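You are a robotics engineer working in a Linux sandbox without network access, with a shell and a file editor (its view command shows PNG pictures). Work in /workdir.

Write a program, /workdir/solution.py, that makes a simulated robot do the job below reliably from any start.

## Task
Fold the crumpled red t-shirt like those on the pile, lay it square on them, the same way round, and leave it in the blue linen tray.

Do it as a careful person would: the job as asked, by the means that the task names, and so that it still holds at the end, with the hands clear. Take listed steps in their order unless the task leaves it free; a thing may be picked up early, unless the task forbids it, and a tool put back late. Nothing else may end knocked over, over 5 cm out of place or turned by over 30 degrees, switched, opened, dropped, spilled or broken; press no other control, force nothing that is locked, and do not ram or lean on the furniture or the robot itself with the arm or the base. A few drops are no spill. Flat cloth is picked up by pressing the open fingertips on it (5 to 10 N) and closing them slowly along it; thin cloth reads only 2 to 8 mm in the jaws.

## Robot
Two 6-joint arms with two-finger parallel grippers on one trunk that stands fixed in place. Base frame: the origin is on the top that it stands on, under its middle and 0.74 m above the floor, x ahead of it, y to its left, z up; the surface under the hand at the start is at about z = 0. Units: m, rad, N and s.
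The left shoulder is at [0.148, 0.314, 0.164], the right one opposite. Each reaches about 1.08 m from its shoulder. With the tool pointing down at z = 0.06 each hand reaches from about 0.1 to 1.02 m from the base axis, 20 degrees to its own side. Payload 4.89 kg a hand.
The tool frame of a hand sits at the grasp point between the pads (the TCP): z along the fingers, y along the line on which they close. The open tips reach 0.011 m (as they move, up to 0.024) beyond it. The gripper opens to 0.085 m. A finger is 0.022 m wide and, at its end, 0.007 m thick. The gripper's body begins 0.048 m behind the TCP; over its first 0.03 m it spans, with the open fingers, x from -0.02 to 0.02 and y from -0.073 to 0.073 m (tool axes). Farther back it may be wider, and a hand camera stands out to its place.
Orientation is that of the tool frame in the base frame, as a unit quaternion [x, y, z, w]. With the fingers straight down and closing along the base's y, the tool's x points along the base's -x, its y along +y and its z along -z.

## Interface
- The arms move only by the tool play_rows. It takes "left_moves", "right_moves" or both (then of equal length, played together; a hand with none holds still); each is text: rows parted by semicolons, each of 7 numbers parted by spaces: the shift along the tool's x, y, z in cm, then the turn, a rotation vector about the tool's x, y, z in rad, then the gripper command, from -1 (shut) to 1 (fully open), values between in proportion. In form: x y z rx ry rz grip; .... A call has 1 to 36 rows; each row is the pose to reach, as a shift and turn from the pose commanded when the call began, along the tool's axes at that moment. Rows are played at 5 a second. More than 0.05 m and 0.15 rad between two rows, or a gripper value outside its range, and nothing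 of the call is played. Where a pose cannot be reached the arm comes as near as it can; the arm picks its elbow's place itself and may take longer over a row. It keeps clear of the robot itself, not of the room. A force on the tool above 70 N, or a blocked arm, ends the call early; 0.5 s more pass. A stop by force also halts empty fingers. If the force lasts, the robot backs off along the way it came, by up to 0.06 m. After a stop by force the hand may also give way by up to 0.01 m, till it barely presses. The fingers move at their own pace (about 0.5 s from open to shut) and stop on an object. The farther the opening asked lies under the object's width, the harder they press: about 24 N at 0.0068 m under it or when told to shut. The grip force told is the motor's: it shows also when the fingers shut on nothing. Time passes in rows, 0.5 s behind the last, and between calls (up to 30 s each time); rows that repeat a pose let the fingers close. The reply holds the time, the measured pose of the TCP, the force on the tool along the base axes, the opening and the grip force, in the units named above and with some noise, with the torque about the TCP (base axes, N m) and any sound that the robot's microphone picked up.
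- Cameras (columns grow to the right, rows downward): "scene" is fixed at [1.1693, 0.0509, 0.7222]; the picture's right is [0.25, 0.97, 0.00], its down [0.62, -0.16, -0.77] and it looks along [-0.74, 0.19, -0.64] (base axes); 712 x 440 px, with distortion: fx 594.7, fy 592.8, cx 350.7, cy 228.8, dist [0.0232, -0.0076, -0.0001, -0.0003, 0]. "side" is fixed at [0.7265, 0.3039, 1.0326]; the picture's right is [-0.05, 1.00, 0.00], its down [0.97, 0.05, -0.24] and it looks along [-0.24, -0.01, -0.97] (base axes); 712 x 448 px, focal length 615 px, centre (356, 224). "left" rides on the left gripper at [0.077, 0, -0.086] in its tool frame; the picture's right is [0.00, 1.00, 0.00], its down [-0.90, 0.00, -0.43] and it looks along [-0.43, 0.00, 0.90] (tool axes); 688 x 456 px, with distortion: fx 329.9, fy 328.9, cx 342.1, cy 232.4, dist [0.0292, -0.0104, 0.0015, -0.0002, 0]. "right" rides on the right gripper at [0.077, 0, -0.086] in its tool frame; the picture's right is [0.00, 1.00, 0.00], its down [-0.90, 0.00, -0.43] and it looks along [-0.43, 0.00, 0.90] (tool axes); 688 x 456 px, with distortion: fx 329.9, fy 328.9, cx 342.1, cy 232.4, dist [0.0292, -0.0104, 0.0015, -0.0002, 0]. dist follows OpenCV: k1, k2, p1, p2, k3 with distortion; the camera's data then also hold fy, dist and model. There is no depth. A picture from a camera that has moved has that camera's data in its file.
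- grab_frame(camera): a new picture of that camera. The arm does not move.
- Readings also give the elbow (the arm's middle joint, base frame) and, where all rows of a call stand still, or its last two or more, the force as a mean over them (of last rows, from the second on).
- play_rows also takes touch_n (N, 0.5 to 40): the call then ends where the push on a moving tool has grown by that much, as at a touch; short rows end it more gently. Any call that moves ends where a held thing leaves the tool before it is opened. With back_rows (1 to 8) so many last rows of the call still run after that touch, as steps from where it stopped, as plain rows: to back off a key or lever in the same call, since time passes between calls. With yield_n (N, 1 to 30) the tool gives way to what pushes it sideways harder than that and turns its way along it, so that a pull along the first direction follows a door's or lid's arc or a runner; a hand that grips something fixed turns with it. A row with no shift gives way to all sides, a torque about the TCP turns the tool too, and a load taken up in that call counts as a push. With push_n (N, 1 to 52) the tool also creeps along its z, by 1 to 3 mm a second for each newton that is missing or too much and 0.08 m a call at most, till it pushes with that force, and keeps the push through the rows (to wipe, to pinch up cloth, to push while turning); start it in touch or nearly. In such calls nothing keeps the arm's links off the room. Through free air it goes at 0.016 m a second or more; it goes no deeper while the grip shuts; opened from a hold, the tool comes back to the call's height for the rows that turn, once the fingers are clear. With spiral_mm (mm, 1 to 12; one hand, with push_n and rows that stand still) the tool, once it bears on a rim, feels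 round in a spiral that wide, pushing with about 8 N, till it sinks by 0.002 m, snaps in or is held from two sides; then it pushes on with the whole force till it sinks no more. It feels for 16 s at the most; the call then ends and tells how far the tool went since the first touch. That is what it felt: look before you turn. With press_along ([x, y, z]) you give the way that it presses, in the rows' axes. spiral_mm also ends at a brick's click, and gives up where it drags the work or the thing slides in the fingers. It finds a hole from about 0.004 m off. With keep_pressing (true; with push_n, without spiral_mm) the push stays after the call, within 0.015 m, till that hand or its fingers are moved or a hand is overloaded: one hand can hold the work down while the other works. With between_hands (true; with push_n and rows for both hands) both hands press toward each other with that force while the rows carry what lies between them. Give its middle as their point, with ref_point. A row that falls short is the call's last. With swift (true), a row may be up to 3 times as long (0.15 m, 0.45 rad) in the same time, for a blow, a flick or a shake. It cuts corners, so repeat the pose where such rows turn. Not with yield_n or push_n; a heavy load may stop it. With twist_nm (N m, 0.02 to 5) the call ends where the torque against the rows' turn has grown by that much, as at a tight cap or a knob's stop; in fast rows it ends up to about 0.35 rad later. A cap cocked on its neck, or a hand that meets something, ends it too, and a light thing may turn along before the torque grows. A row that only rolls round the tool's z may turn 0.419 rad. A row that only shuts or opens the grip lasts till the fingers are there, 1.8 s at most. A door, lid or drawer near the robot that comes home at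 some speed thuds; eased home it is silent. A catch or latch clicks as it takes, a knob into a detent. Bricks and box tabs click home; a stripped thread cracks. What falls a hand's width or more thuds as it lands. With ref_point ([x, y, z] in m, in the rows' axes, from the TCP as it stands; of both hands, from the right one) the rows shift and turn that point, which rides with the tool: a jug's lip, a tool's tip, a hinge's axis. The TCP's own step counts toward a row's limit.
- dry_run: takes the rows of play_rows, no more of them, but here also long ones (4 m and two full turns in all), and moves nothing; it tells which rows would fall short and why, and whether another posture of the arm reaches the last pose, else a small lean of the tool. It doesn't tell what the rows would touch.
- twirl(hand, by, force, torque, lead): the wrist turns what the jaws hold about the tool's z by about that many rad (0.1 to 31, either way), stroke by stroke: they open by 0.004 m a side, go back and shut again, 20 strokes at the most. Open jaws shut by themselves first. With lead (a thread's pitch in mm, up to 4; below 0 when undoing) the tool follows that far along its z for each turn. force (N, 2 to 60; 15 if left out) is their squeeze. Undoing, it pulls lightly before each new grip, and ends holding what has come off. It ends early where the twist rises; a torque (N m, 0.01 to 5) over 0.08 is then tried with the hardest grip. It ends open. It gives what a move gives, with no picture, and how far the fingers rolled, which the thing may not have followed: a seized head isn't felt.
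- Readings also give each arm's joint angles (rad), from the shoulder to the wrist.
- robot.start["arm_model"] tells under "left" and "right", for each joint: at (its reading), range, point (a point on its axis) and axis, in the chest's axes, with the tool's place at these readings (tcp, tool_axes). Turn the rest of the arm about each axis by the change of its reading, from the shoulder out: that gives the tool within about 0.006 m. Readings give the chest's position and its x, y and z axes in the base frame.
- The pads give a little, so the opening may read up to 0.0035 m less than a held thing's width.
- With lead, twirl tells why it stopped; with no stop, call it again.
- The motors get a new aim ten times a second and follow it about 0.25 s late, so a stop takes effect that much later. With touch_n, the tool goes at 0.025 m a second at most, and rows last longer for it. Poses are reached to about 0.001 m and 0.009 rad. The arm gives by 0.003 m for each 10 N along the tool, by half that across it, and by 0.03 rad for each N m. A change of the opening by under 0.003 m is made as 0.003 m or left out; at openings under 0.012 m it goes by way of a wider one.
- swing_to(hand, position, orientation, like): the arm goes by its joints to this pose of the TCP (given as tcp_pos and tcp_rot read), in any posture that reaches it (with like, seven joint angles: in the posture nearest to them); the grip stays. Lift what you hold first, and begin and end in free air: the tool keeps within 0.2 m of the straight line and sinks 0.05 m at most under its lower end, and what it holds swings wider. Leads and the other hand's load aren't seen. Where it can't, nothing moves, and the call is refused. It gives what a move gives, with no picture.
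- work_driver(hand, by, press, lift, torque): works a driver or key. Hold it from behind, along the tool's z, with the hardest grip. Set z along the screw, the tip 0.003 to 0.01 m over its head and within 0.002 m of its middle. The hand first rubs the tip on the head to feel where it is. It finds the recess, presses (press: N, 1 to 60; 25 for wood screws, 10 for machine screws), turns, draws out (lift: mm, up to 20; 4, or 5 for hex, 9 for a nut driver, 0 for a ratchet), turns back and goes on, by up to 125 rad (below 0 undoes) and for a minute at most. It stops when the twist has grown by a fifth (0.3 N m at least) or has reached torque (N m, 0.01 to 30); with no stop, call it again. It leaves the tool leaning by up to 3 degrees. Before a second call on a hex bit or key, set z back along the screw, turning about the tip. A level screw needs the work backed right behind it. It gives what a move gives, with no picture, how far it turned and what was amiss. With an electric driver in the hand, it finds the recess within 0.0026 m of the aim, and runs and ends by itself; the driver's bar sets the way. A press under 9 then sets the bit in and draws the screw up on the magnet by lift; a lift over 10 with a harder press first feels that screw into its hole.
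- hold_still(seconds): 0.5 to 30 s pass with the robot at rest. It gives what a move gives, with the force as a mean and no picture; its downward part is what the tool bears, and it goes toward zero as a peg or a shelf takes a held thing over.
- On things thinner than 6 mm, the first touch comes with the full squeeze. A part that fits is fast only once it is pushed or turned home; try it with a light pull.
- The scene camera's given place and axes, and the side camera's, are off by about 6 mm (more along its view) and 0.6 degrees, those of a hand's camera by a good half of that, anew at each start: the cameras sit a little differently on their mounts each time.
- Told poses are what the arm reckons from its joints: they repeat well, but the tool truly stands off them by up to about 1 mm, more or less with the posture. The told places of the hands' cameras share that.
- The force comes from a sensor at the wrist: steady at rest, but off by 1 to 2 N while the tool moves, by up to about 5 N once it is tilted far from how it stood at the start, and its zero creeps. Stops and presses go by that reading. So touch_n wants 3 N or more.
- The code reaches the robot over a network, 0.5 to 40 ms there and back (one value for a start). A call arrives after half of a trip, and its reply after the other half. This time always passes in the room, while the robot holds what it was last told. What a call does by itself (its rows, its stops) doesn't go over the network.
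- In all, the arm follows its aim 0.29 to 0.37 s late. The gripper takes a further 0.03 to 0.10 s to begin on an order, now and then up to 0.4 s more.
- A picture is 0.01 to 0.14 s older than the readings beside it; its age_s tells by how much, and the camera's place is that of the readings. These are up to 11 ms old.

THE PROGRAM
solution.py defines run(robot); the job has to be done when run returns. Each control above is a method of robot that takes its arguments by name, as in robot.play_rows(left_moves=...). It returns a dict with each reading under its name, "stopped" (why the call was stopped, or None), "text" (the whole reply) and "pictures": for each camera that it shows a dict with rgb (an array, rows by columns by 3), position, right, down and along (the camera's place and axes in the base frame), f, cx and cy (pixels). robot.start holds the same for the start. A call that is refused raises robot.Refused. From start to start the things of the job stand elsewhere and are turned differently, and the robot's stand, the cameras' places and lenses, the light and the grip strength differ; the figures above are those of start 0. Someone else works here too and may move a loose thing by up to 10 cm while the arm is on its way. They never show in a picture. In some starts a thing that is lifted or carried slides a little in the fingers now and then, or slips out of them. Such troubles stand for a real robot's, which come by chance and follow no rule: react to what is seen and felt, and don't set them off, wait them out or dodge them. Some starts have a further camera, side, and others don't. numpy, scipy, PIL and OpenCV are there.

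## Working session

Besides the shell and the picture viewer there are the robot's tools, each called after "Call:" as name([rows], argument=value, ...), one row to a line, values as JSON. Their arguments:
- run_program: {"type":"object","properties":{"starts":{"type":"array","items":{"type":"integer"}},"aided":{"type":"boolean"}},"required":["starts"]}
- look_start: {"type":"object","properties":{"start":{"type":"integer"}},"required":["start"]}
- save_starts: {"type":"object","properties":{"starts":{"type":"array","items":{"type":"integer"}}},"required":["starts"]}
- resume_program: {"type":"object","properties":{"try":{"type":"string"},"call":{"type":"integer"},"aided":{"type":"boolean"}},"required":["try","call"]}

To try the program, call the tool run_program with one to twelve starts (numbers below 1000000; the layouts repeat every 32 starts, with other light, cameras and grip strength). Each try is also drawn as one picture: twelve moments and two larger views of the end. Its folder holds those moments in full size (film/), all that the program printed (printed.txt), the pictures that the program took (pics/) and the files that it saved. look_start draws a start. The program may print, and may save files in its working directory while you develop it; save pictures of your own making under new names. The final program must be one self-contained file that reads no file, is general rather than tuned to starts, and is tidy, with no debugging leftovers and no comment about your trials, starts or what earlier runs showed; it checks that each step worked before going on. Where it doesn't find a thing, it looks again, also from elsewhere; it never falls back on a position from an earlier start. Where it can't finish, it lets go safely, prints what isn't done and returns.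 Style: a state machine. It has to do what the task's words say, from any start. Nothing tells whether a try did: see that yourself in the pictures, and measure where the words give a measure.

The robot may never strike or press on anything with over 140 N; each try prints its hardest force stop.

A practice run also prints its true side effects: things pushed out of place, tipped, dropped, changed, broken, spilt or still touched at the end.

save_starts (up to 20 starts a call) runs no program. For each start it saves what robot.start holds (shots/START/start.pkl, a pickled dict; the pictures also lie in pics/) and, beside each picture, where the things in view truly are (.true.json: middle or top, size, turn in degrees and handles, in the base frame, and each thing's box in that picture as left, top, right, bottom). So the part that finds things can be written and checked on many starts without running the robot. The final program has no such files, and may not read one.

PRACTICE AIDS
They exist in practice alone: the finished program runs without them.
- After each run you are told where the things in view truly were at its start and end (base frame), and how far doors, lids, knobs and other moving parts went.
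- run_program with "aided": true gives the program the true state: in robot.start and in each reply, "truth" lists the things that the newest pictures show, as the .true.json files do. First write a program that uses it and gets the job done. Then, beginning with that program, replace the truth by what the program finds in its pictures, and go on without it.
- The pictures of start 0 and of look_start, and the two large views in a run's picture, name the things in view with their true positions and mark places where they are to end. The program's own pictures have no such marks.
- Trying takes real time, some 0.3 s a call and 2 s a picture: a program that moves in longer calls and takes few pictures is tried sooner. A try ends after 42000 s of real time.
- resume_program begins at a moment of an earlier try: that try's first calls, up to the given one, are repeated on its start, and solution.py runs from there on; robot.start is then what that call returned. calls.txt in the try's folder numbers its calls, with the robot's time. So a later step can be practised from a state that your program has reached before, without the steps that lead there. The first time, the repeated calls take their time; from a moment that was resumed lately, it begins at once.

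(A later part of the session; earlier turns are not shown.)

```bash
cd /workdir; cat src/a_arms.py
```

```text
"""Fold the crumpled red t-shirt and lay it square on the pile in the linen tray.

The shirt is spread by holding it at two corners and drawing it over the table until it lies flat
on its face. One side is folded in and the hem is brought up to the shoulders. Lifted by the folded
side, it is then let down on the pile in a zigzag that tucks the other side under. Every state
begins with a look, and whatever goes wrong leads back to spreading.
"""
import copy
import itertools
import math
import time
from collections import namedtuple
from contextlib import suppress
from functools import partial

import cv2
import numpy as np
from scipy.optimize import minimize
from scipy.spatial.transform import Rotation

PI = math.pi


class Trouble(Exception):
    """A step did not do what it should."""


class Unseen(Trouble):
    """A thing is not in the pictures."""


class NoWay(Trouble):
    """The arms cannot make a move."""


# ---------------------------------------------------------------- plane geometry

def unit(angle):
    return np.stack([np.cos(angle), np.sin(angle)], -1)


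def bearing(vector):
    return np.arctan2(vector[..., 1], vector[..., 0])


def length(vector):
    return np.linalg.norm(vector, axis=-1)


def wrap(angle, middle=0.0):
    return (angle - middle + PI) % (2 * PI) - PI + middle


class Frame:
    """A place and heading on the table, or an array of them."""

    def __init__(self, origin, angle):
        self.origin, self.angle = np.asarray(origin, float), angle
        self.x, self.y = unit(angle), unit(angle + PI / 2)

    def world(self, points):
        points = np.asarray(points, float)
        return self.origin + points[..., :1] * self.x + points[..., 1:2] * self.y

    def local(self, points):
        offset = np.asarray(points, float)[..., :2] - self.origin
        return np.stack([(offset * self.x).sum(-1), (offset * self.y).sum(-1)], -1)

    def moved(self, shift):
        return Frame(self.world(shift), self.angle)


def outside_box(points, half):
    """Signed distance from a box that is centred on the origin."""
    excess = np.abs(points) - half
    return length(np.maximum(excess, 0)) + np.minimum(excess.max(-1), 0)


# ---------------------------------------------------------------- the things of the job

TRAY_HALF = np.array([0.195, 0.16])
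TRAY_RIM = 0.009
PILE_HALF = np.array([0.186, 0.143])
PILE_TOP = 0.043
COUNTER_TOP, CLUTTER_TOP = 0.125, 0.4


def off_robot(points):
    """How far points on the table are from the feet of the robot's mast and arms."""
    return np.min([length(points) - 0.05] + [length(points - base[:2]) - 0.08 for base in BASES.values()], 0)


class Room:
    """What the arms have to keep clear of. The tray's x points away from the collars."""

    def __init__(self, cameras):
        self.cameras = np.array(cameras).reshape(-1, 3)
        self.table = self.table_half = self.tray = None
        self.slack = 0.0

    def for_pushing(self):
        """The same room for a hand that has to touch the tray and come close to the counter."""
        room = copy.copy(self)
        room.tray, room.slack = None, 0.035
        return room

    def on_table(self, points):
        return -outside_box(self.table.local(points), self.table_half)

    def off_tray(self, points):
        return outside_box(self.tray.local(points), TRAY_HALF)

    def off_counter(self, points):
        """How far points are from the table's left edge, where a counter adjoins."""
        return self.table_half[1] - self.table.local(points)[..., 1]

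    def free(self, points):
        """How far points lie inside the bare part of the table."""
        return np.min([self.on_table(points), self.off_tray(points), off_robot(points)], 0)

    def clearance(self, centres, radii):
        x, y, z = np.moveaxis(centres, -1, 0)
        gaps = [z, np.hypot(x + 0.1 * z, y) - 0.045]
        gaps += [length(centres - camera) - 0.07 for camera in self.cameras]
        if self.tray is not None:
            gaps.append(np.hypot(np.maximum(self.off_tray(centres) + 0.012, 0), np.maximum(z - PILE_TOP, 0)))
        if self.table is not None:
            beside = self.off_counter(centres)
            gaps += [np.maximum(beside + self.slack, z - COUNTER_TOP), np.maximum(beside + 0.08, z - CLUTTER_TOP)]
        return np.min(gaps, 0) - radii


# ---------------------------------------------------------------- the arms

HANDS = ("left", "right")
OTHER = {"left": "right", "right": "left"}
BASES = {"left": np.array([0.06, 0.42, 0.164]), "right": np.array([0.06, -0.42, 0.164])}
UP = np.array([0.0, 0.0, 1.0])
DOWN = Rotation.from_quat([0, 1, 0, 0])
FINGERTIP = 0.022
OPEN, WIDE, AJAR, NARROW, SHUT = 1.0, 0.4, 0.0, -0.45, -1.0

# A pose is the fingertips' place, the hand's heading, its lean along and across that, and the grip.
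YAW, PITCH, ROLL, GRIP = 3, 4, 5, 6
ANY_LEAN = np.array([lean for lean in itertools.product(np.arange(-4, 5) * 0.3, repeat=2)
                     if math.hypot(*lean) < 1.3])
BOTH_TIPS_DOWN = np.array([(pitch, 0.0) for pitch in np.arange(-5, 6) * 0.2])

# An aim that rests has its lowest fingertip at the point's height, however the hand leans; a square one is not twisted.
Aim = namedtuple("Aim", "point yaw grip leans rests square", defaults=[ANY_LEAN, False, False])
Step = namedtuple("Step", "speed aims pause", defaults=[0.0])
Leg = namedtuple("Leg", "poses seconds")

GRIPPER = np.array([[0, 0, -0.07], [0, 0.045, -0.05], [0, -0.045, -0.05], [0.077, 0, -0.09],
                    [0, 0.02, -0.005], [0, -0.02, -0.005]])
RADII = np.repeat([0.075, 0.06, 0.065, 0.048, 0.046, 0.035, 0.028, 0.016], [2, 6, 2, 10, 6, 1, 3, 2])
MOVING = slice(5, -2)


def attitude(poses):
    zero = np.zeros(len(poses))
    turn = Rotation.from_rotvec(np.c_[zero, zero, poses[:, YAW]])
    return turn * Rotation.from_rotvec(np.c_[poses[:, ROLL], -poses[:, PITCH], zero]) * DOWN


def fingertips(poses):
    """The two outer corners at the end of each finger, for each pose."""
    half = 0.007 + 0.02125 * (poses[:, GRIP] + 1)
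    ahead = np.interp(poses[:, GRIP], [-1, 0, 0.4, 0.65, 1], [0.024, 0.022, 0.0186, 0.0158, 0.011]) - FINGERTIP
    corners = np.stack([np.c_[x + 0 * half, y * half, ahead] for y in (1, -1) for x in (0.011, -0.011)], 1)
    return poses[:, None, :3] + corners @ attitude(poses).as_matrix().transpose(0, 2, 1)


def raised(pose, rises):
    return pose + np.outer(rises, np.eye(7)[2])


def aimed(aim):
    """The poses that serve an aim, one for each of its leans."""
    count = len(aim.leans)
    poses = np.c_[np.tile([*aim.point, aim.yaw], (count, 1)), aim.leans, np.full(count, aim.grip)]
    if aim.rests:
        poses[:, 2] += aim.point[2] - fingertips(poses)[..., 2].min(1)
    return poses


def arm_shape(hand, poses):
    """Centres of the spheres that cover the arm, and its leeway at each of its limits (1 is ample)."""
    axes = attitude(poses).as_matrix()
    along, base, inward = axes[:, :, 2], BASES[hand], 1 if hand == "right" else -1
    tcp = poses[:, :3] - FINGERTIP * along - base
    wrist = tcp - 0.242 * along
    radius = np.maximum(length(wrist[:, :2]), 0.134)
    azimuth = bearing(wrist) - inward * np.arcsin(0.1333 / radius)
    ahead = np.c_[unit(azimuth), 0 * azimuth]
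    normal = np.cross(UP, ahead)
    link = np.cross(along, normal)
    spread = length(link)
    link /= spread[:, None] + 1e-9
    offset = inward * normal
    forearm = wrist - 0.0997 * link - 0.1333 * offset
    span = length(forearm)
    bend = np.arccos(np.clip((span ** 2 - 0.425 ** 2 - 0.3922 ** 2) / (2 * 0.425 * 0.3922), -1, 1))
    lift = (np.arctan2((forearm * ahead).sum(1), forearm[:, 2])
            - np.arctan2(0.3922 * np.sin(bend), 0.425 + 0.3922 * np.cos(bend)))
    elbow = 0.425 * (np.sin(lift)[:, None] * ahead + np.cos(lift)[:, None] * UP)
    roll = wrap(np.arctan2((axes[:, :, 1] * link).sum(1), -(axes[:, :, 0] * link).sum(1)), azimuth - poses[:, YAW])
    links = [(0 * offset - 0.1 * UP, 0 * offset, 2), (0.138 * offset, elbow + 0.138 * offset, 6),
             (elbow + 0.07 * offset, elbow, 2), (0.85 * elbow + 0.15 * forearm, forearm, 7),
             (forearm + 0.045 * offset, forearm + 0.133 * offset, 3), (wrist - 0.05 * link, wrist, 2),
             (wrist + 0.04 * along, wrist + 0.15 * along, 4)]
    centres = [np.linspace(start, end, count, axis=1) for start, end, count in links]
    centres.append(tcp[:, None] + GRIPPER @ axes.transpose(0, 2, 1))
    centres = np.concatenate(centres, 1)
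    itself = length(centres[:, -10:, None] - centres[:, None, :6]) - RADII[-10:, None] - RADII[:6]
    leeway = [(0.808 - span) / 0.04, (span - 0.17) / 0.08, (radius - 0.235) / 0.04, (spread - 0.3) / 0.2,
              (2.9 - np.abs(roll)) / 0.4, (itself.min((1, 2)) - 0.03) / 0.04]
    return centres + base, np.stack(leeway, 1)


def arm_gaps(left, right):
    """The least gap between every one of some shapes of the left arm and of the right one."""
    a, b = (shapes.reshape(-1, 3).astype(np.float32) for shapes in (left, right))
    distance = np.sqrt(np.maximum((a * a).sum(1)[:, None] + (b * b).sum(1) - 2 * a @ b.T, 0))
    distance = distance.reshape(len(left), len(RADII), len(right), len(RADII))
    return ((distance - RADII.astype(np.float32)).min(3) - RADII[:, None]).min(1)


def passable(rows, gap=0.005):
    """Whether the arms reach, and keep a gap between them, at each of some pairs of poses."""
    shapes, leeways = zip(*(arm_shape(hand, rows[:, k]) for k, hand in enumerate(HANDS)))
    return np.diag(arm_gaps(*shapes)).min() > gap and min(leeway[:, 0].min() for leeway in leeways) > -0.15


def strain(leeway):
    return np.where(leeway < 0, np.inf, 2 * np.clip(1 - leeway, 0, 1) ** 2)


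def cheapest(costs, changes):
    """Dynamic programming over a chain of choices; changes holds one matrix for each axis of a cost."""
    totals = [costs[0]]
    for cost, change in zip(costs[1:], changes):
        total = totals[-1]
        for matrix in change:
            total = (total[..., None] + matrix.reshape(len(matrix), *[1] * (total.ndim - 1), -1)).min(0)
        totals.append(total + cost)
    picks = [np.unravel_index(totals[-1].argmin(), totals[-1].shape)]
    for total, change in zip(totals[-2::-1], changes[::-1]):
        total = total + sum(np.ix_(*[matrix[:, k] for matrix, k in zip(change, picks[-1])]))
        picks.append(np.unravel_index(total.argmin(), total.shape))
    return totals[-1].min(), picks[::-1]


class Course:
    """The leans open to one hand along a chain of aims."""

    def __init__(self, hand, aims, room, extra):
        poses = [aimed(aim) for aim in aims]
        stacked = np.vstack(poses)
        shapes, leeway = arm_shape(hand, stacked)
        gap = room.clearance(shapes[:, MOVING], RADII[MOVING]).min(1)
        cost = strain(leeway).sum(1) + 0.3 * strain(gap / 0.015) + 0.5 * length(stacked[:, PITCH:GRIP]) ** 2
        cost[0] = extra
        cuts = np.cumsum([len(p) for p in poses])[:-1]
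        keep = [np.isfinite(c) for c in np.split(cost, cuts)]
        self.cost = np.inf
        if all(k.any() for k in keep):
            self.poses, self.shapes, self.costs = ([part[k] for part, k in zip(np.split(whole, cuts), keep)]
                                                   for whole in (stacked, shapes, cost))
            self.changes = [0.25 * length(a[:, None, PITCH:GRIP] - b[:, PITCH:GRIP]) ** 2
                            / (length(a[0, :3] - b[0, :3]) + 0.003) for a, b in zip(self.poses, self.poses[1:])]
            self.cost = cheapest(self.costs, [[c] for c in self.changes])[0]


class Arms:
    """Plans and plays moves of both hands."""

    def __init__(self, robot, room):
        self.robot, self.room = robot, room
        self.pose, self.holding = {}, set()
        self.read(robot.start)

    def read(self, reply):
        self.reply = reply
        for hand in HANDS:
            turn = Rotation.from_quat(reply[hand + "_tcp_rot"])
            point = np.array(reply[hand + "_tcp_pos"]) + turn.apply(FINGERTIP * UP)
            _, _, z, w = (turn * DOWN.inv()).as_quat()
            last = self.pose.get(hand, [0, 0, 0, bearing(point - BASES[hand]), 0, 0, OPEN])
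            yaw = wrap(2 * math.atan2(z, w), last[YAW])
            roll, pitch, _ = (Rotation.from_rotvec(-yaw * UP) * turn * DOWN.inv()).as_rotvec()
            self.pose[hand] = np.array([*point, yaw, -pitch, roll, last[GRIP]])

    def point(self, hand):
        return self.pose[hand][:3].copy()

    def gap(self, hand):
        return self.reply[hand + "_finger_gap"]

    def lowest(self, hand):
        return fingertips(self.pose[hand][None])[0, :, 2].min()

    def backward(self, hand, distance):
        return attitude(self.pose[hand][None]).apply(-distance * UP)[0]

    def here(self, hand, shift=(0, 0, 0), grip=None):
        pose = self.pose[hand]
        return Aim(pose[:3] + shift, pose[YAW], pose[GRIP] if grip is None else grip, pose[None, PITCH:GRIP])

    def plan(self, *legs, twists=(0.0,), period=PI, loose=(), room=None):
        """Chooses the leans for legs of steps and returns the cost and the legs to follow.

        A hand that holds nothing, or is named as loose, may have one of the twists and any number of
        periods added to its yaws. The others keep the twist that they have toward their first aim.
        """
        steps = [step for leg in legs for step in leg]
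        ends = {}
        for hand in HANDS:
            pose = self.pose[hand]
            ends[hand] = [Aim(pose[:3], pose[YAW], pose[GRIP], pose[None, PITCH:GRIP])]
            for step in steps:
                ends[hand].append(step.aims.get(hand, ends[hand][-1]))
        counts = [max(math.ceil(max(length(np.subtract(aims[k + 1].point, aims[k].point)) / 0.14,
                                    3 if k == 0 else abs(aims[k + 1].yaw - aims[k].yaw) / 0.6, 1))
                      for aims in ends.values()) for k in range(len(steps))]
        bound = self.holding - set(loose)
        options = [self.courses(hand, ends[hand], counts, twists, period, hand in bound, room or self.room)
                   for hand in HANDS]
        best = (np.inf,)
        for left, right in sorted(itertools.product(*options), key=lambda pair: pair[0].cost + pair[1].cost)[:12]:
            if left.cost + right.cost > best[0] - 1:
                break
            costs = [a[:, None] + b + 2 * strain((arm_gaps(p, q) - 0.01) / 0.05) if k else a[:, None] + b
                     for k, (a, b, p, q) in enumerate(zip(left.costs, right.costs, left.shapes, right.shapes))]
            cost, picks = cheapest(costs, list(zip(left.changes, right.changes)))
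            nodes = np.array([[p[i], q[j]] for p, q, (i, j) in zip(left.poses, right.poses, picks)])
            if cost < best[0] and passable((nodes[1:] + nodes[:-1]) / 2):
                best = cost, nodes
        if len(best) == 1:
            raise NoWay("the arms cannot make the move")
        return best[0], self.timed(best[1], legs, counts)

    @staticmethod
    def courses(hand, ends, counts, twists, period, bound, room):
        moved = [aim is not ends[0] for aim in ends]
        if not any(moved):
            turns = [(0.0, 0.0, 0.0)]
        else:
            first = ends[moved.index(True)]
            if bound:
                turns = [(ends[0].yaw - first.yaw, 0.0, 0.0)]
            else:
                middle = bearing(np.asarray(first.point) - BASES[hand])
                turns = [(turn, twist, 2 * abs(twist) + 0.3 * abs(first.yaw + twist + turn - ends[0].yaw))
                         for twist in twists for turn in np.arange(-4, 5) * period
                         if abs(first.yaw + twist + turn - middle) < 3.2]
        found = []
        for turn, twist, extra in turns:
            turned = [aim._replace(yaw=aim.yaw + turn + twist * (not aim.square),
                                   leans=aim.leans * (-1) ** round(turn / PI)) if flag else aim
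                      for aim, flag in zip(ends, moved)]
            chain = turned[:1]
            for a, b, count in zip(turned, turned[1:], counts):
                far = length(np.subtract(a.point, b.point)) > 0.06 or abs(a.yaw - b.yaw) > 0.3
                for share in np.arange(1, count) / count:
                    point, yaw = (np.multiply(p, 1 - share) + np.multiply(q, share) for p, q in zip(a[:2], b[:2]))
                    chain.append(Aim(point, yaw, b.grip, np.vstack([ANY_LEAN] * int(far) + [a.leans[:1], b.leans])))
                chain.append(b)
            found.append(Course(hand, chain, room, extra))
        return [course for course in found if course.cost < np.inf]

    @staticmethod
    def timed(nodes, legs, counts):
        done, counts, result = 0, iter(counts), []
        for leg in legs:
            poses, seconds = [nodes[done]], [0.0]
            for step in leg:
                for _ in range(next(counts)):
                    done += 1
                    change = nodes[done] - poses[-1]
                    turn = length(change[:, YAW:GRIP]).max()
                    seconds.append(max(length(change[:, :3]).max() / step.speed, turn / 1.4, 0.01))
                    poses.append(nodes[done])
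                if step.pause:
                    poses.append(poses[-1])
                    seconds.append(step.pause)
            result.append(Leg(np.array(poses), np.cumsum(seconds)))
        return result

    def follow(self, leg, **options):
        count = math.ceil(leg.seconds[-1] / 0.2)
        times = np.arange(1, count + 1) / count * leg.seconds[-1]
        nodes = np.array([[self.pose[hand] for hand in HANDS], *leg.poses[1:]]).reshape(len(leg.poses), -1)
        rows = np.array([np.interp(times, leg.seconds, column) for column in nodes.T]).T.reshape(count, 2, -1)
        shapes = [arm_shape(hand, rows[:, k])[0] for k, hand in enumerate(HANDS)]
        if np.diag(arm_gaps(*shapes)).min() < -0.005:
            raise NoWay("the arms would meet")
        for first in range(0, count, 36):
            stopped = self.play({hand: rows[first:first + 36, k] for k, hand in enumerate(HANDS)}, **options)
            if stopped:
                return stopped
        if max(length(self.point(hand) - rows[-1, k, :3]) for k, hand in enumerate(HANDS)) > 0.02:
            raise Trouble("an arm fell short")
        return None

    def go(self, *steps, **options):
        self.follow(self.plan(steps, **options)[1][0])

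    def play(self, rows, **options):
        """Plays rows of poses for some hands; returns why a touch ended them, if one did."""
        for hand, poses in rows.items():
            poses = np.vstack([self.pose[hand], poses])
            turns = attitude(poses)
            tcp = poses[:, :3] - turns.apply(FINGERTIP * UP)
            back = turns[0].inv()
            table = np.c_[100 * back.apply(tcp - tcp[0]), (back * turns).as_rotvec(), poses[:, GRIP].clip(-1, 1)]
            options[hand + "_moves"] = "; ".join(" ".join(f"{v:.4f}" for v in row) for row in table[1:])
            if length(np.diff(tcp, axis=0)).max() > 0.049 or (turns[:-1].inv() * turns[1:]).magnitude().max() > 0.145:
                options["swift"] = True
        try:
            reply = self.robot.play_rows(**options)
        except self.robot.Refused as refusal:
            raise NoWay(f"a move was refused: {refusal}") from refusal
        for hand, poses in rows.items():
            self.pose[hand] = poses[-1]
        self.read(reply)
        lost = {hand for hand in self.holding if self.gap(hand) < 0.0012}
        self.holding -= lost
        if lost:
            raise Trouble("the cloth slipped out of the " + " and the ".join(sorted(lost)) + " hand")
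        if reply["stopped"] and ("touch_n" not in options or "limit" in reply["stopped"]):
            raise Trouble(reply["stopped"])
        return reply["stopped"]

    def still(self, hand, grips, rises=0.0):
        """Rows that work a hand's fingers and at most draw it back a little."""
        poses = np.tile(self.pose[hand], (len(grips), 1))
        poses[:, GRIP] = grips
        poses[:, :3] += np.outer(rises, self.backward(hand, 1))
        return poses

    def closing(self, hand, inward, press):
        """Rows that shut a resting hand while its lowest fingertip goes on pressing, and then lift it a little.

        If the way into the cloth is given, the inner finger keeps its place and the outer one sweeps up to it.
        """
        grips = np.r_[np.linspace(self.pose[hand][GRIP], -0.6, 4 + int(self.pose[hand][GRIP] > 0.2) * 2), SHUT, SHUT]
        poses = self.still(hand, grips)
        tips = fingertips(poses)
        if inward is not None:
            inner = tips[:, (tips[0, :, :2] @ inward).argmax()]
            poses[:, :2] += inner[0, :2] - inner[:, :2]
            poses[1:-1, GRIP] = grips[:-2]
        lowest = tips[..., 2].min(1)
        poses[:, 2] += lowest[0] - lowest + np.clip(0.0003 * (self.reply[hand + "_force"][2] - press), -0.002, 0.01)
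        return np.vstack([poses, raised(poses[-1], [0.006, 0.014])])

    def pinch(self, hands, inward=None, press=7):
        """Closes fingers that rest on the cloth; those that catch nothing try again, feeling for the pressure."""
        self.play({hand: self.closing(hand, inward, press) for hand in hands})
        for again in (True, False):
            self.holding |= {hand for hand in hands if self.gap(hand) > 0.0014}
            hands = [hand for hand in hands if hand not in self.holding]
            if not hands:
                return
            if again:
                self.play({hand: self.still(hand, [AJAR] * 4, [0, 0, -0.008, -0.013]) for hand in hands})
                self.play({hand: self.still(hand, [AJAR] * 3 + [SHUT]) for hand in hands}, push_n=7)
        raise Trouble("a pinch caught no cloth")

    def release(self, hands=HANDS):
        """Opens the fingers, and draws those that are low clear."""
        self.holding -= set(hands)
        rises = np.array([0, 0.004, 0.03, 0.07, 0.11])
        self.play({hand: self.still(hand, [AJAR] * 5, rises * (self.point(hand)[2] < 0.2)) for hand in hands})
```

```bash
cd /workdir; cat src/dev.py; cat /tmp/ed.py; ls runs | tail -20; ls tools
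```

```text
# ================================================================ development wrapper
import time as _time, pickle as _pickle, os as _os, traceback as _tb
DEV = dict(stop=None, resume=None, max_miss=1, states=30)
class _Log:
    f=None; n=0; t0=_time.time(); dir='.'; robot=None; calls=0; clock=0
def _say(*a):
    m=' '.join(str(x) for x in a)
    if _Log.f is None: _Log.f=open(_Log.dir+'/log.txt','a')
    _Log.f.write(f'{_time.time()-_Log.t0:5.0f}s t={_Log.clock:5.1f} #{_Log.calls} {m}\n'); _Log.f.flush()
def _r(v,n=3): return np.round(np.asarray(v,float),n).tolist()
def _fr(f): return f'({f.origin[0]:.3f},{f.origin[1]:.3f},{math.degrees(f.angle):.1f})'
class _Spy:
    def __init__(s,r): s.r=r; s.start=r.start; s.Refused=r.Refused
    def __getattr__(s,name):
        def call(**k):
            o=getattr(s.r,name)(**k); _Log.calls+=1; _Log.clock=o.get('clock',_Log.clock)
            if name!='grab_frame':
                m=name[:4]+' '+','.join(a for a in k if 'moves' not in a and a!='swift')
                for h in HANDS: m+=f" | {_r(o[h+'_tcp_pos'])} F{_r(o[h+'_force'],1)} g{o[h+'_finger_gap']}"
                if o['stopped']: m+=' STOP '+o['stopped'][:80]
                for l in o['text'].split('\n'):
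                    if 'reach' in l or 'sound' in l or 'heard' in l: m+='\n      ! '+l[:220]
                _say(' ',m)
                if DEV.get('film') and name=='play_rows' and min(o['left_finger_gap'],o['right_finger_gap'])<0.02 and 'push_n' not in k:
                    f=s.r.grab_frame(camera='scene'); _Log.calls+=1; cv2.imwrite(f"{_Log.dir}/c{_Log.calls:03d}_{_last.get('state','')}.jpg",(255*(f['pictures']['scene']['rgb'][:,:,::-1]/255.)**0.7).astype(np.uint8),[1,85])
            for t in o.get('truth',None) or []:
                if name=='grab_frame' and t['name']=='red staff t-shirt': _last['truth']=t
                if name=='grab_frame' and t['name']=='red staff t-shirt' and 'neck' in t and t['neck']!=getattr(s,'neck',0): s.neck=t['neck']; _say('    truth open',t['lies_open'],'neck',t['neck'],'own',t['own_corners'],'top',t['top_z']); _last.get('state')=='check' and _say('    TRUTH',[x for x in o['truth'] if 'shirt' in x['name']])
            return o
        return call
def _px(p): return ((np.asarray(p)[...,:2]-CORNER)/CELL)[...,::-1].round().astype(np.int32)
_last={}
def _show(tag,views=None,z=0.006,lines=(),dots=(),mask=None):
    views=views or _last['views']; im=np.zeros((*GRID.shape[:2],3),np.float32); n=np.zeros(GRID.shape[:2],np.float32)
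    for v in views: c,k=v.from_above(z); im+=c*k[...,None]; n+=k
    im=(np.clip(im/np.maximum(n,1)[...,None]*0.9,0,1)**0.75*255).astype(np.uint8)
    if mask is not None: cv2.drawContours(im,cv2.findContours(mask.astype(np.uint8),0,1)[0],-1,(255,255,0),1)
    for l in lines: cv2.polylines(im,[_px(l)],True,(0,255,255),1)
    for d in dots:
        if d is not None: cv2.circle(im,tuple(map(int,_px(d))),3,(0,255,0),-1)
    im=np.ascontiguousarray(im[::-1,::-1][70:520,100:660]); cv2.putText(im,tag,(4,16),0,0.55,(255,128,0),2); _Log.n+=1
    cv2.imwrite(f'{_Log.dir}/d{_Log.n:02d}_{tag.split()[0]}.jpg',im[:,:,::-1],[1,88])
def _wrap(owner,name,after):
    f=getattr(owner,name) if not isinstance(owner,dict) else owner[name]
    def g(*a,**k):
        o=f(*a,**k); after(o,*a,**k); return o
    g.__name__=name
    if isinstance(owner,dict): owner[name]=g
    else: setattr(owner,name,g)
def _cloth(o,s,views,room): _last.update(views=list(views),cloth=s,room=room,lines=[],dots=[],tag=''); _say(f'  cloth area {s.area:.3f} hidden {s.hidden:.4f} up {s.face_up} letters {s.lettered} at {_r(s.centre)}')
def _match(o,s,outline,angles): _last['lines'].append(o[0].world(outline[0])); _last['tag']+=f' {o[1]:.2f}'; _say(f'  match {_fr(o[0])} iou {o[1]:.3f}')
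def _laid(o,s,ends): _last['dots']+=list(o.values()); _say('  as_laid',{k:v is not None and _r(v) for k,v in o.items()})
def _flush(tag):
    if _last.get('cloth') is not None and _last.get('tag') is not None:
        r=_last['room']; _show(tag+_last['tag'],lines=_last['lines']+[r.table.world(box(r.table_half)),r.tray.world(box(TRAY_HALF))],dots=_last['dots'],mask=_last['cloth'].mask); _last['tag']=None
def _pinch(s,hands,*a,**k):
    if _last.get('dots') is not None: _last['dots']+=[s.point(h) for h in hands]
    _flush(_last.get('state','')); return _pinch0(s,hands,*a,**k)
_pinch0=Arms.pinch; Arms.pinch=_pinch
_c0=Cloth.__init__
def _c1(s,*a): _flush(_last.get('state','')) if _last.get('lines') else None; _c0(s,*a); _cloth(None,s,*a)
Cloth.__init__=_c1
def _tagged(f):
    def g(*a,**k):
        if _last.get('tag') is None: _last['tag']=''
        return f(*a,**k)
    return g
def _dbl(o,s,ends):
    _say(f'  doubled iou {o[0]:.3f} pleats {o[3]:.3f}')
    if o[1] is not None: _last['tag']+=f' d{o[0]:.2f}'; q=o[1].local(np.vstack([np.linspace(a,b,8) for a,b in zip(OUTLINE,np.roll(OUTLINE,-1,0))])); q[:,1]=np.maximum(abs(q[:,1])-o[3],0); _last['lines']=[o[2].world(q)]
_wrap(Cloth,'doubled',_tagged(_dbl)); _wrap(Cloth,'match',_tagged(_match)); _wrap(Cloth,'as_laid',_laid)
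_wrap(Cloth,'align',_tagged(lambda o,s,f,p:(_last['lines'].append(o[0].world(p)),_say(f'  align {_fr(o[0])} mm',np.nan_to_num(o[1]*1000,nan=-1).round().astype(int).tolist())))); _wrap(Cloth,'edge',lambda o,s,f,p,w:_say(f'  edge from {_r(p)} way {w}: {o:.3f}'))
_wrap(Cloth,'squared',_tagged(lambda o,s,f,sd,st,*a:(_last['lines'].append(o.world(folded_outline(sd,0 if st[0]<0.2 else WAIST))),_say(f'  squared {_fr(o)} side {sd}'))))
_wrap(Cloth,'straightened',lambda o,s,f,sd:_say(f'  straight {_fr(o)} side {sd}')); _wrap(globals(),'packet_flaws',lambda o,v,p:_say('  flaws',{k:round(float(x),2) for k,x in o.items()})); _wrap(globals(),'tray_strays',lambda o,v,r:o and _say('  TRAY STRAYS'))
_wrap(globals(),'find_tray',lambda o,v,*a:_say('  tray',_fr(o[0]),f'seen {o[1]:.2f}'))
_wrap(globals(),'find_pile',lambda o,v,t:(_say('  pile',_fr(o)),_show('pile',v,PILE_TOP,[o.world(PILE_OUTLINE)])))
_wrap(globals(),'find_table',lambda o,v,t:(_say('  table',_fr(o[0]),_r(o[1])),_show('table',v,0,[o[0].world(box(o[1])),t.world(box(TRAY_HALF))])))
def _looked(o,*a,**k):
    _last.update(seen=o)
    if DEV.get('raw') and _last.get('state')=='take_far_end': cv2.imwrite(f"{_Log.dir}/r{_Log.calls:03d}_far.jpg",(o[0].picture['rgb'][:,:,::-1]*(0.6+0.4*o[0].layers[...,3:])).astype(np.uint8))
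    if DEV.get('raw') and _last.get('state') in('survey','fold_hem','measure','check','finish','fetch_tray'):
        for i,v in enumerate(o):
            n=f"{_Log.dir}/r{_Log.calls:03d}_{_last['state']}{i}"; cv2.imwrite(n+'.jpg',v.picture['rgb'][:,:,::-1],[1,95]); _pickle.dump(({k:x for k,x in v.picture.items() if k!='rgb'},cv2.imencode('.png',v.layers[...,3].astype(np.uint8))[1]),open(n+'.pkl','wb'))
_wrap(Job,'look',_looked)
_lb0=Job.left_behind
def _lb(s):
    _last['truth']=None; _V=View.__init__; got=[]
    def v(o,*a): _V(o,*a); got.append(o)
    View.__init__=v; r=_lb0(s); View.__init__=_V; spot=s.shirt.world(box([0.04,0.02])+[0.56,s.side*0.11])
    _show('peel',got,0.006,[spot,s.shirt.world(folded_outline(s.side,WAIST))]); n=f"{_Log.dir}/r{_Log.calls:03d}_peel0"; cv2.imwrite(n+'.jpg',got[0].picture['rgb'][:,:,::-1],[1,95])
    _pickle.dump(({k:x for k,x in got[0].picture.items() if k!='rgb'},cv2.imencode('.png',got[0].layers[...,3].astype(np.uint8))[1]),open(n+'.pkl','wb'))
    t=_last['truth']; _say('  left_behind',r,'scoop',BITE,TILT,SWEEP,'truth',t and t.get('neck'))
    if r and DEV.get('scoops'): globals().update(zip(('BITE','TILT','SWEEP'),DEV['scoops'][s.scoops%len(DEV['scoops'])]))
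    return r
Job.left_behind=_lb
def print(*a):
    import sys; e=sys.exc_info()[1]; _say('TROUBLE',*a)
    if e is not None and not isinstance(e,Trouble): _say(_tb.format_exc())
def run(robot):
    robot=_Spy(robot); job=Job(robot); state=job.survey
    if DEV['resume']:
        c=np.array(robot.start['left_tcp_pos']+robot.start['right_tcp_pos']); import glob
        S=[_pickle.load(open(f,'rb')) for p in DEV['resume'] for f in glob.glob(p)]; S=min(S,key=lambda d:np.abs(d['at']-c).max())
        F=lambda v:Frame(*v[1:]) if isinstance(v,tuple) and len(v)==3 and isinstance(v[0],str) and v[0]=='F' else v
        job.__dict__.update({k:F(v) for k,v in S['job'].items()}); job.room.__dict__.update({k:F(v) for k,v in S['room'].items()})
        job.packet=job.packet and Packet(*job.packet); job.arms.pose=S['pose']; job.arms.holding=S['holding']; job.arms.read(robot.start); job.restart=job.make_room; state=getattr(job,S['state']); _Log.calls=S['calls']
        if S['cloth']: job.cloth=Cloth.__new__(Cloth); job.cloth.__dict__.update(S['cloth']); job.cloth.evidence=1.0*job.cloth.mask-job.cloth.clear
    DEV.get('setup',lambda j:None)(job); seen=set()
    for _ in range(DEV['states']):
        name=state.__name__; _say('STATE',name); _last['state']=name
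        P=lambda d:{k:('F',v.origin,v.angle) if isinstance(v,Frame) else tuple(v) if isinstance(v,Packet) else v for k,v in d.items() if k not in('robot','room','arms','cloth','finals','option','restart','tried')}
        o=job.arms.reply
        _pickle.dump(dict(at=np.array(list(o['left_tcp_pos'])+list(o['right_tcp_pos'])),job=P(job.__dict__),room=P(job.room.__dict__),pose=job.arms.pose,holding=job.arms.holding,state=name,calls=_Log.calls,
                          cloth=job.cloth and {k:v for k,v in job.cloth.__dict__.items() if k!='evidence'}),open(f'{_Log.dir}/s{_Log.calls:03d}_{name}.pkl','wb'))
        if name==DEV['stop'] or _Log.clock>DEV.get('tmax',1e9) and name in('pull_out','trail','spread','recover'): break
        if name==DEV.get('stop2') and name in seen: break
        seen.add(name); m=job.misses; state=job.step(state)
        if name=='check':
            _show('check',_last['seen'],0.06,[job.pile.world(PILE_OUTLINE)])
            if DEV.get('redo') and state==job.finish and DEV['redo'](job,robot): job.undone['folded']='x'; job.restart=job.make_room; state=job.take_back; DEV.update(redo=None,stop='pull_out')
        if state is None or job.misses>DEV['max_miss']: break
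    _flush('end'); _say('END'); _Log.f.close(); _Log.f=None
import re
def sub(f,a,b,n=1):
    s=open(f).read(); assert s.count(a)>=1,(f,a); assert n!=1 or s.count(a)==1,(f,a,s.count(a)); open(f,'w').write(s.replace(a,b))
def between(f,a,b,new):
    s=open(f).read(); i=s.index(a); j=s.index(b,i) if b else len(s); open(f,'w').write(s[:i]+new+s[j:])
A,B,C,D=('/workdir/src/'+n for n in('a_arms.py','b_eyes.py','c_job.py','dev.py'))
012_start0
012_start21
012_start3
012_start7
013_start11
013_start13
013_start7
013_start8
014_start33
014_start34
014_start37
014_start46
015_start38
015_start42
015_start47
015_start48
016_start41
016_start50
016_start51
016_start56
dbl.py
dm.py
enh.py
geo.py
lastpic.sh
mock.py
mont.py
ms.py
o3.py
ov2.py
overview.py
pk.py
pl.py
reach2.py
replay.py
rooms.py
st.sh
tips.py
tl.py
tpl.py
tpl2.py
vw.py
why.py
```

```bash
cd /workdir; cat tools/pk.py; cat tools/st.sh; sh tools/st.sh runs/016_start50 | tail -60; python3 tools/pk.py runs/016_start50 runs/016_start56 runs/015_start38 runs/015_start42 runs/015_start47 runs/015_start48
```

```text
# pk.py out-size run:pattern ... : top-down views of the pile in the pile's frame
import sys,glob,pickle,re,cv2,numpy as np
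sys.path.insert(0,'/workdir'); import final as F
def top(files,pile,z,res=0.001,half=(0.25,0.21)):
    x,y=np.meshgrid(np.arange(half[0],-half[0],-res),np.arange(half[1],-half[1],-res),indexing='ij')
    P=pile.world(np.stack([x,y],-1)); out=[]
    for f in files:
        pic,clear=pickle.load(open(f[:-4]+'.pkl','rb')); im=cv2.imread(f)
        px,d=F.project(pic,np.dstack([P,np.full(x.shape,z)]).astype(np.float32))
        o=cv2.remap(im,px.astype(np.float32),None,cv2.INTER_CUBIC); o=(255*np.clip(o/255*1.5,0,1)**0.8).astype(np.uint8)
        to=lambda p:np.round(np.c_[(half[1]-p[:,1])/res,(half[0]-p[:,0])/res]).astype(np.int32)
        cv2.polylines(o,[to(F.PILE_OUTLINE)],True,(0,255,255),1); cv2.polylines(o,[to(F.box(F.PILE_HALF+0.015))],True,(0,255,0),1); cv2.polylines(o,[to(F.box(F.PILE_HALF-0.025))],True,(255,255,0),1)
        cv2.line(o,tuple(map(int,to(np.array([[0.2,0]]))[0])),tuple(map(int,to(np.array([[-0.2,0]]))[0])),(255,255,255),1)
        cv2.putText(o,f.split('start')[-1],(4,16),0,0.55,(0,0,255),2); out.append(o)
    return out
if __name__=='__main__':
    out=[]
    for run in sys.argv[1:]:
        log=open(run+'/log.txt').read(); 
        for m in re.finditer(r'#(\d+) STATE check',log):
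            n=int(m[1]); p=re.findall(r'pile \(([^)]*)\)',log[:m.start()])[-1].split(','); pile=F.Frame([float(p[0]),float(p[1])],np.radians(float(p[2])))
            fs=sorted(glob.glob(run+'/r*.jpg')); k=lambda f:int(f.split('/')[-1][1:4])
            before=[f for f in fs if k(f)<=n and 'peel' not in f][-1:]; after=[f for f in fs if k(f)>n][:1]
            out+=top(before,pile,0.043)+top(after,pile,0.062)
            t=re.search(r'TRUTH (.*)',log[m.start():])
            if t:
                t=eval(t[1])[0]; print(run,'corners',np.round(pile.local(t['corners']),3).tolist(),'neck',np.round(pile.local(t['neck']),3),'own',np.round(pile.local(t['own_corners']),3).tolist(),'top',t['top_z'])
    out+=[out[0]*0]*(-len(out)%4)
    cv2.imwrite('/workdir/view/o.jpg',np.vstack([np.hstack(out[i:i+4]) for i in range(0,len(out),4)]),[1,88])
#!/bin/sh
for d in "$@"; do echo "== $d"; grep "STATE\|TROUBLE\|Trace\|Error" $d/log.txt | sed 's/.* t= *\([0-9]*\)\.[0-9] #\([0-9]*\) STATE \(.*\)/\3(\1,#\2)/; s/.*TROUBLE \(.*\)/[\1]/' | tr '\n' ' '; echo; done
== runs/016_start50
survey(0,#0) pull_out(4,#5) trail(17,#13) take_far_end(25,#15) trail(47,#26) take_far_end(53,#28) lay_open(69,#39) assess(77,#44) spread(80,#47) draw_flat(101,#52) assess(109,#57) spread(112,#60) draw_flat(132,#65) assess(139,#70) fold_side(141,#73) fold_hem(157,#79) measure(178,#91) fetch_tray(181,#94) drape(204,#103) check(232,#114) finish(235,#116) 
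```

View /workdir/view/o.jpg

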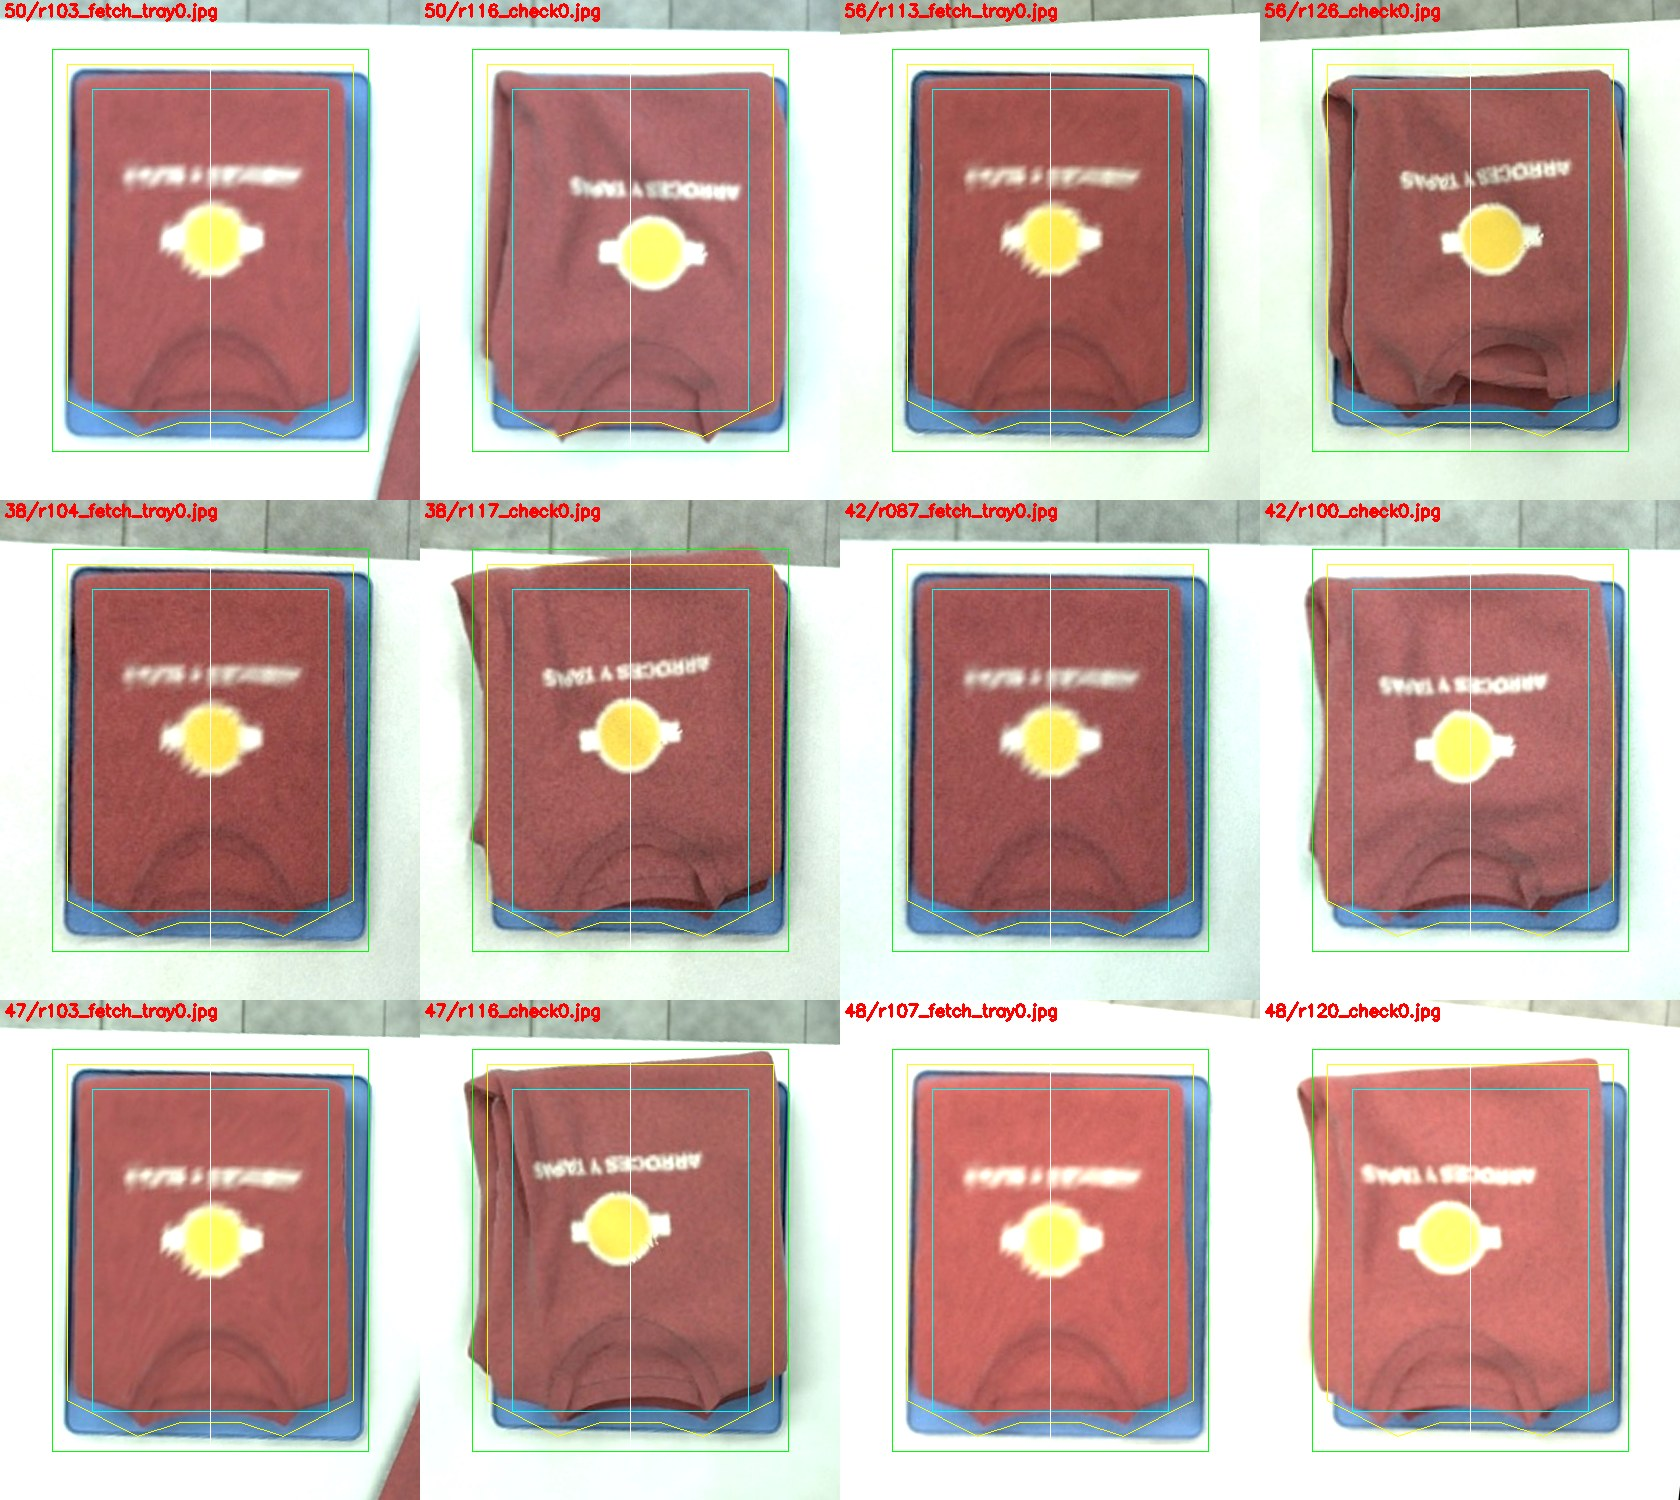

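```bash
cd /workdir; ls runs/016_start56/*.jpg | tr '\n' ' ' | sed 's#runs/016_start56/##g'; echo; grep -A200 "STATE fold_side" runs/016_start56/log.txt | grep -v "play\|truth" | cut -c1-220; cat tools/dm.py
```

```text
c011_pull_out.jpg c013_pull_out.jpg c015_trail.jpg c017_take_far_end.jpg c020_take_far_end.jpg c022_take_far_end.jpg c024_take_far_end.jpg c026_take_far_end.jpg c028_trail.jpg c030_take_far_end.jpg c033_take_far_end.jpg c035_take_far_end.jpg c037_take_far_end.jpg c039_take_far_end.jpg c041_trail.jpg c043_take_far_end.jpg c046_take_far_end.jpg c048_take_far_end.jpg c050_take_far_end.jpg c052_take_far_end.jpg c054_lay_open.jpg c056_lay_open.jpg c063_spread.jpg c065_spread.jpg c067_draw_flat.jpg c069_draw_flat.jpg c076_spread.jpg c078_spread.jpg c080_draw_flat.jpg c082_draw_flat.jpg c089_fold_side.jpg c091_fold_side.jpg c098_fold_hem.jpg c100_fold_hem.jpg c116_drape.jpg c118_drape.jpg c121_drape.jpg c123_drape.jpg d01_pile.jpg d02_table.jpg d03_pull_out.jpg d04_take_far_end.jpg d05_take_far_end.jpg d06_take_far_end.jpg d07_spread.jpg d08_spread.jpg d09_fold_side.jpg d10_fold_hem.jpg d11_pile.jpg d12_drape.jpg d13_peel.jpg d14_check.jpg r003_survey0.jpg r003_survey1.jpg r005_survey0.jpg r018_far.jpg r031_far.jpg r044_far.jpg r095_fold_hem0.jpg r095_fold_hem1.jpg r104_measure0.jpg r104_measure1.jpg r106_fetch_tray0.jpg r108_fetch_tray0.jpg r113_fetch_tray0.jpg r119_peel0.jpg r126_check0.jpg r128_finish0.jpg r133_finish0.jpg 
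 4927s t=173.1 #86 STATE fold_side
 4927s t=173.1 #86   edge from [0.3, 0.0] way (0, 1): 0.220
 4927s t=173.1 #86   straight (0.205,-0.023,-43.8) side 1
 5497s t=190.3 #92 STATE fold_hem
 5523s t=193.0 #95   cloth area 0.228 hidden 0.0000 up False letters False at [0.395, -0.264]
 5523s t=193.0 #95   match (0.199,-0.008,-44.2) iou 0.911
 5523s t=193.0 #95   edge from [0.06, 0.0] way (0, 1): 0.116
 5523s t=193.0 #95   edge from [0.18, 0.0] way (0, 1): 0.128
 5523s t=193.0 #95   edge from [0.3, 0.0] way (0, 1): 0.129
 5523s t=193.0 #95   edge from [0.42, 0.0] way (0, 1): 0.128
 5523s t=193.0 #95   edge from [0.54, 0.0] way (0, 1): 0.128
 5523s t=193.0 #95   edge from [0.55, 0.08] way (1, 0): 0.106
 5523s t=193.0 #95   edge from [0.55, 0.06] way (1, 0): 0.116
 5523s t=193.0 #95   edge from [0.55, -0.06] way (1, 0): 0.107
 5523s t=193.0 #95   edge from [0.55, -0.08] way (1, 0): 0.113
 5523s t=193.0 #95   squared (0.205,-0.025,-43.2) side 1
 5523s t=193.0 #95   edge from [0.07, 0.0] way (0, -1): 0.228
 5523s t=193.0 #95   edge from [0.12, 0.108] way (-1, 0): 0.146
 5523s t=193.0 #95   edge from [0.12, -0.2] way (-1, 0): 0.147
 5939s t=205.7 #101 STATE measure
 5955s t=208.2 #104   cloth area 0.123 hidden 0.0000 up False letters False at [0.512, -0.374]
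 5955s t=208.2 #104   match (0.237,-0.005,-47.4) iou 0.950
 5955s t=208.2 #104   edge from [0.35, 0.0] way (0, 1): 0.138
 5955s t=208.2 #104   edge from [0.41, 0.0] way (0, 1): 0.133
 5955s t=208.2 #104   edge from [0.47, 0.0] way (0, 1): 0.128
 5955s t=208.2 #104   edge from [0.53, 0.0] way (0, 1): 0.124
 5955s t=208.2 #104   edge from [0.59, 0.0] way (0, 1): 0.126
 5955s t=208.2 #104   edge from [0.55, 0.08] way (1, 0): 0.086
 5955s t=208.2 #104   edge from [0.55, 0.06] way (1, 0): 0.100
 5955s t=208.2 #104   edge from [0.55, -0.06] way (1, 0): 0.089
 5955s t=208.2 #104   edge from [0.55, -0.08] way (1, 0): 0.092
 5955s t=208.2 #104   squared (0.220,-0.021,-44.5) side 1
 5955s t=208.2 #104   edge from [0.45, 0.1] way (-1, 0): 0.165
 5955s t=208.2 #104   edge from [0.45, -0.1] way (-1, 0): 0.169
 5955s t=208.2 #104   edge from [0.546, 0.0] way (0, 1): 0.122
 5955s t=208.2 #104   edge from [0.327, 0.0] way (0, 1): 0.135
 5955s t=208.2 #104   edge from [0.326, 0.0] way (0, -1): 0.229
 5955s t=208.2 #104 STATE fetch_tray
 5965s t=210.9 #106   tray (0.621,0.383,176.3) seen 1.00
 5976s t=213.3 #108   tray (0.621,0.383,176.1) seen 1.00
 6031s t=224.0 #113   tray (0.602,0.139,-3.9) seen 1.00
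 6031s t=224.0 #113   pile (0.607,0.141,-2.8)
 6032s t=224.0 #113 STATE drape
 7026s t=247.6 #124 STATE check
 7049s t=251.8 #126   tray (0.604,0.142,177.2) seen 1.00
 7049s t=251.8 #126   flaws {'sticking out': 0.75, 'off the middle': 0.81, 'too far along': 0.03}
 7049s t=251.8 #126 STATE finish
 7057s t=253.9 #128   tray (0.604,0.142,-2.8) seen 1.00
 7192s t=264.5 #133   tray (0.615,0.379,-1.7) seen 1.00
 7200s t=266.7 #134 END
import sys,glob,cv2,numpy as np
# dm.py cols width files...  montage without gamma
import os; sys.argv=sys.argv[:3]+[f for f in sys.argv[3:] if os.path.exists(f)]
cols,w=int(sys.argv[1]),int(sys.argv[2]); ims=[cv2.imread(f) for f in sys.argv[3:]]; h=int(w*ims[0].shape[0]/ims[0].shape[1])
ims=[cv2.resize(i,(w,h),interpolation=cv2.INTER_AREA) for i in ims]
for i,f in zip(ims,sys.argv[3:]): cv2.putText(i,f.split('/')[-2].split('start')[-1]+' '+f.split('/')[-1][:3],(3,h-5),0,0.42,(0,255,255),1)
ims+=[ims[0]*0]*(-len(ims)%cols)
cv2.imwrite('/workdir/view/o.jpg',np.vstack([np.hstack(ims[i:i+cols]) for i in range(0,len(ims),cols)]),[1,88])
```

```bash
cd /workdir; R=runs/016_start56; python3 tools/dm.py 3 640 $R/r095_fold_hem1.jpg $R/r104_measure0.jpg $R/r104_measure1.jpg $R/r119_peel0.jpg $R/c116_drape.jpg $R/c118_drape.jpg $R/c121_drape.jpg $R/c123_drape.jpg $R/r126_check0.jpg
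```

```text
(no output)
```

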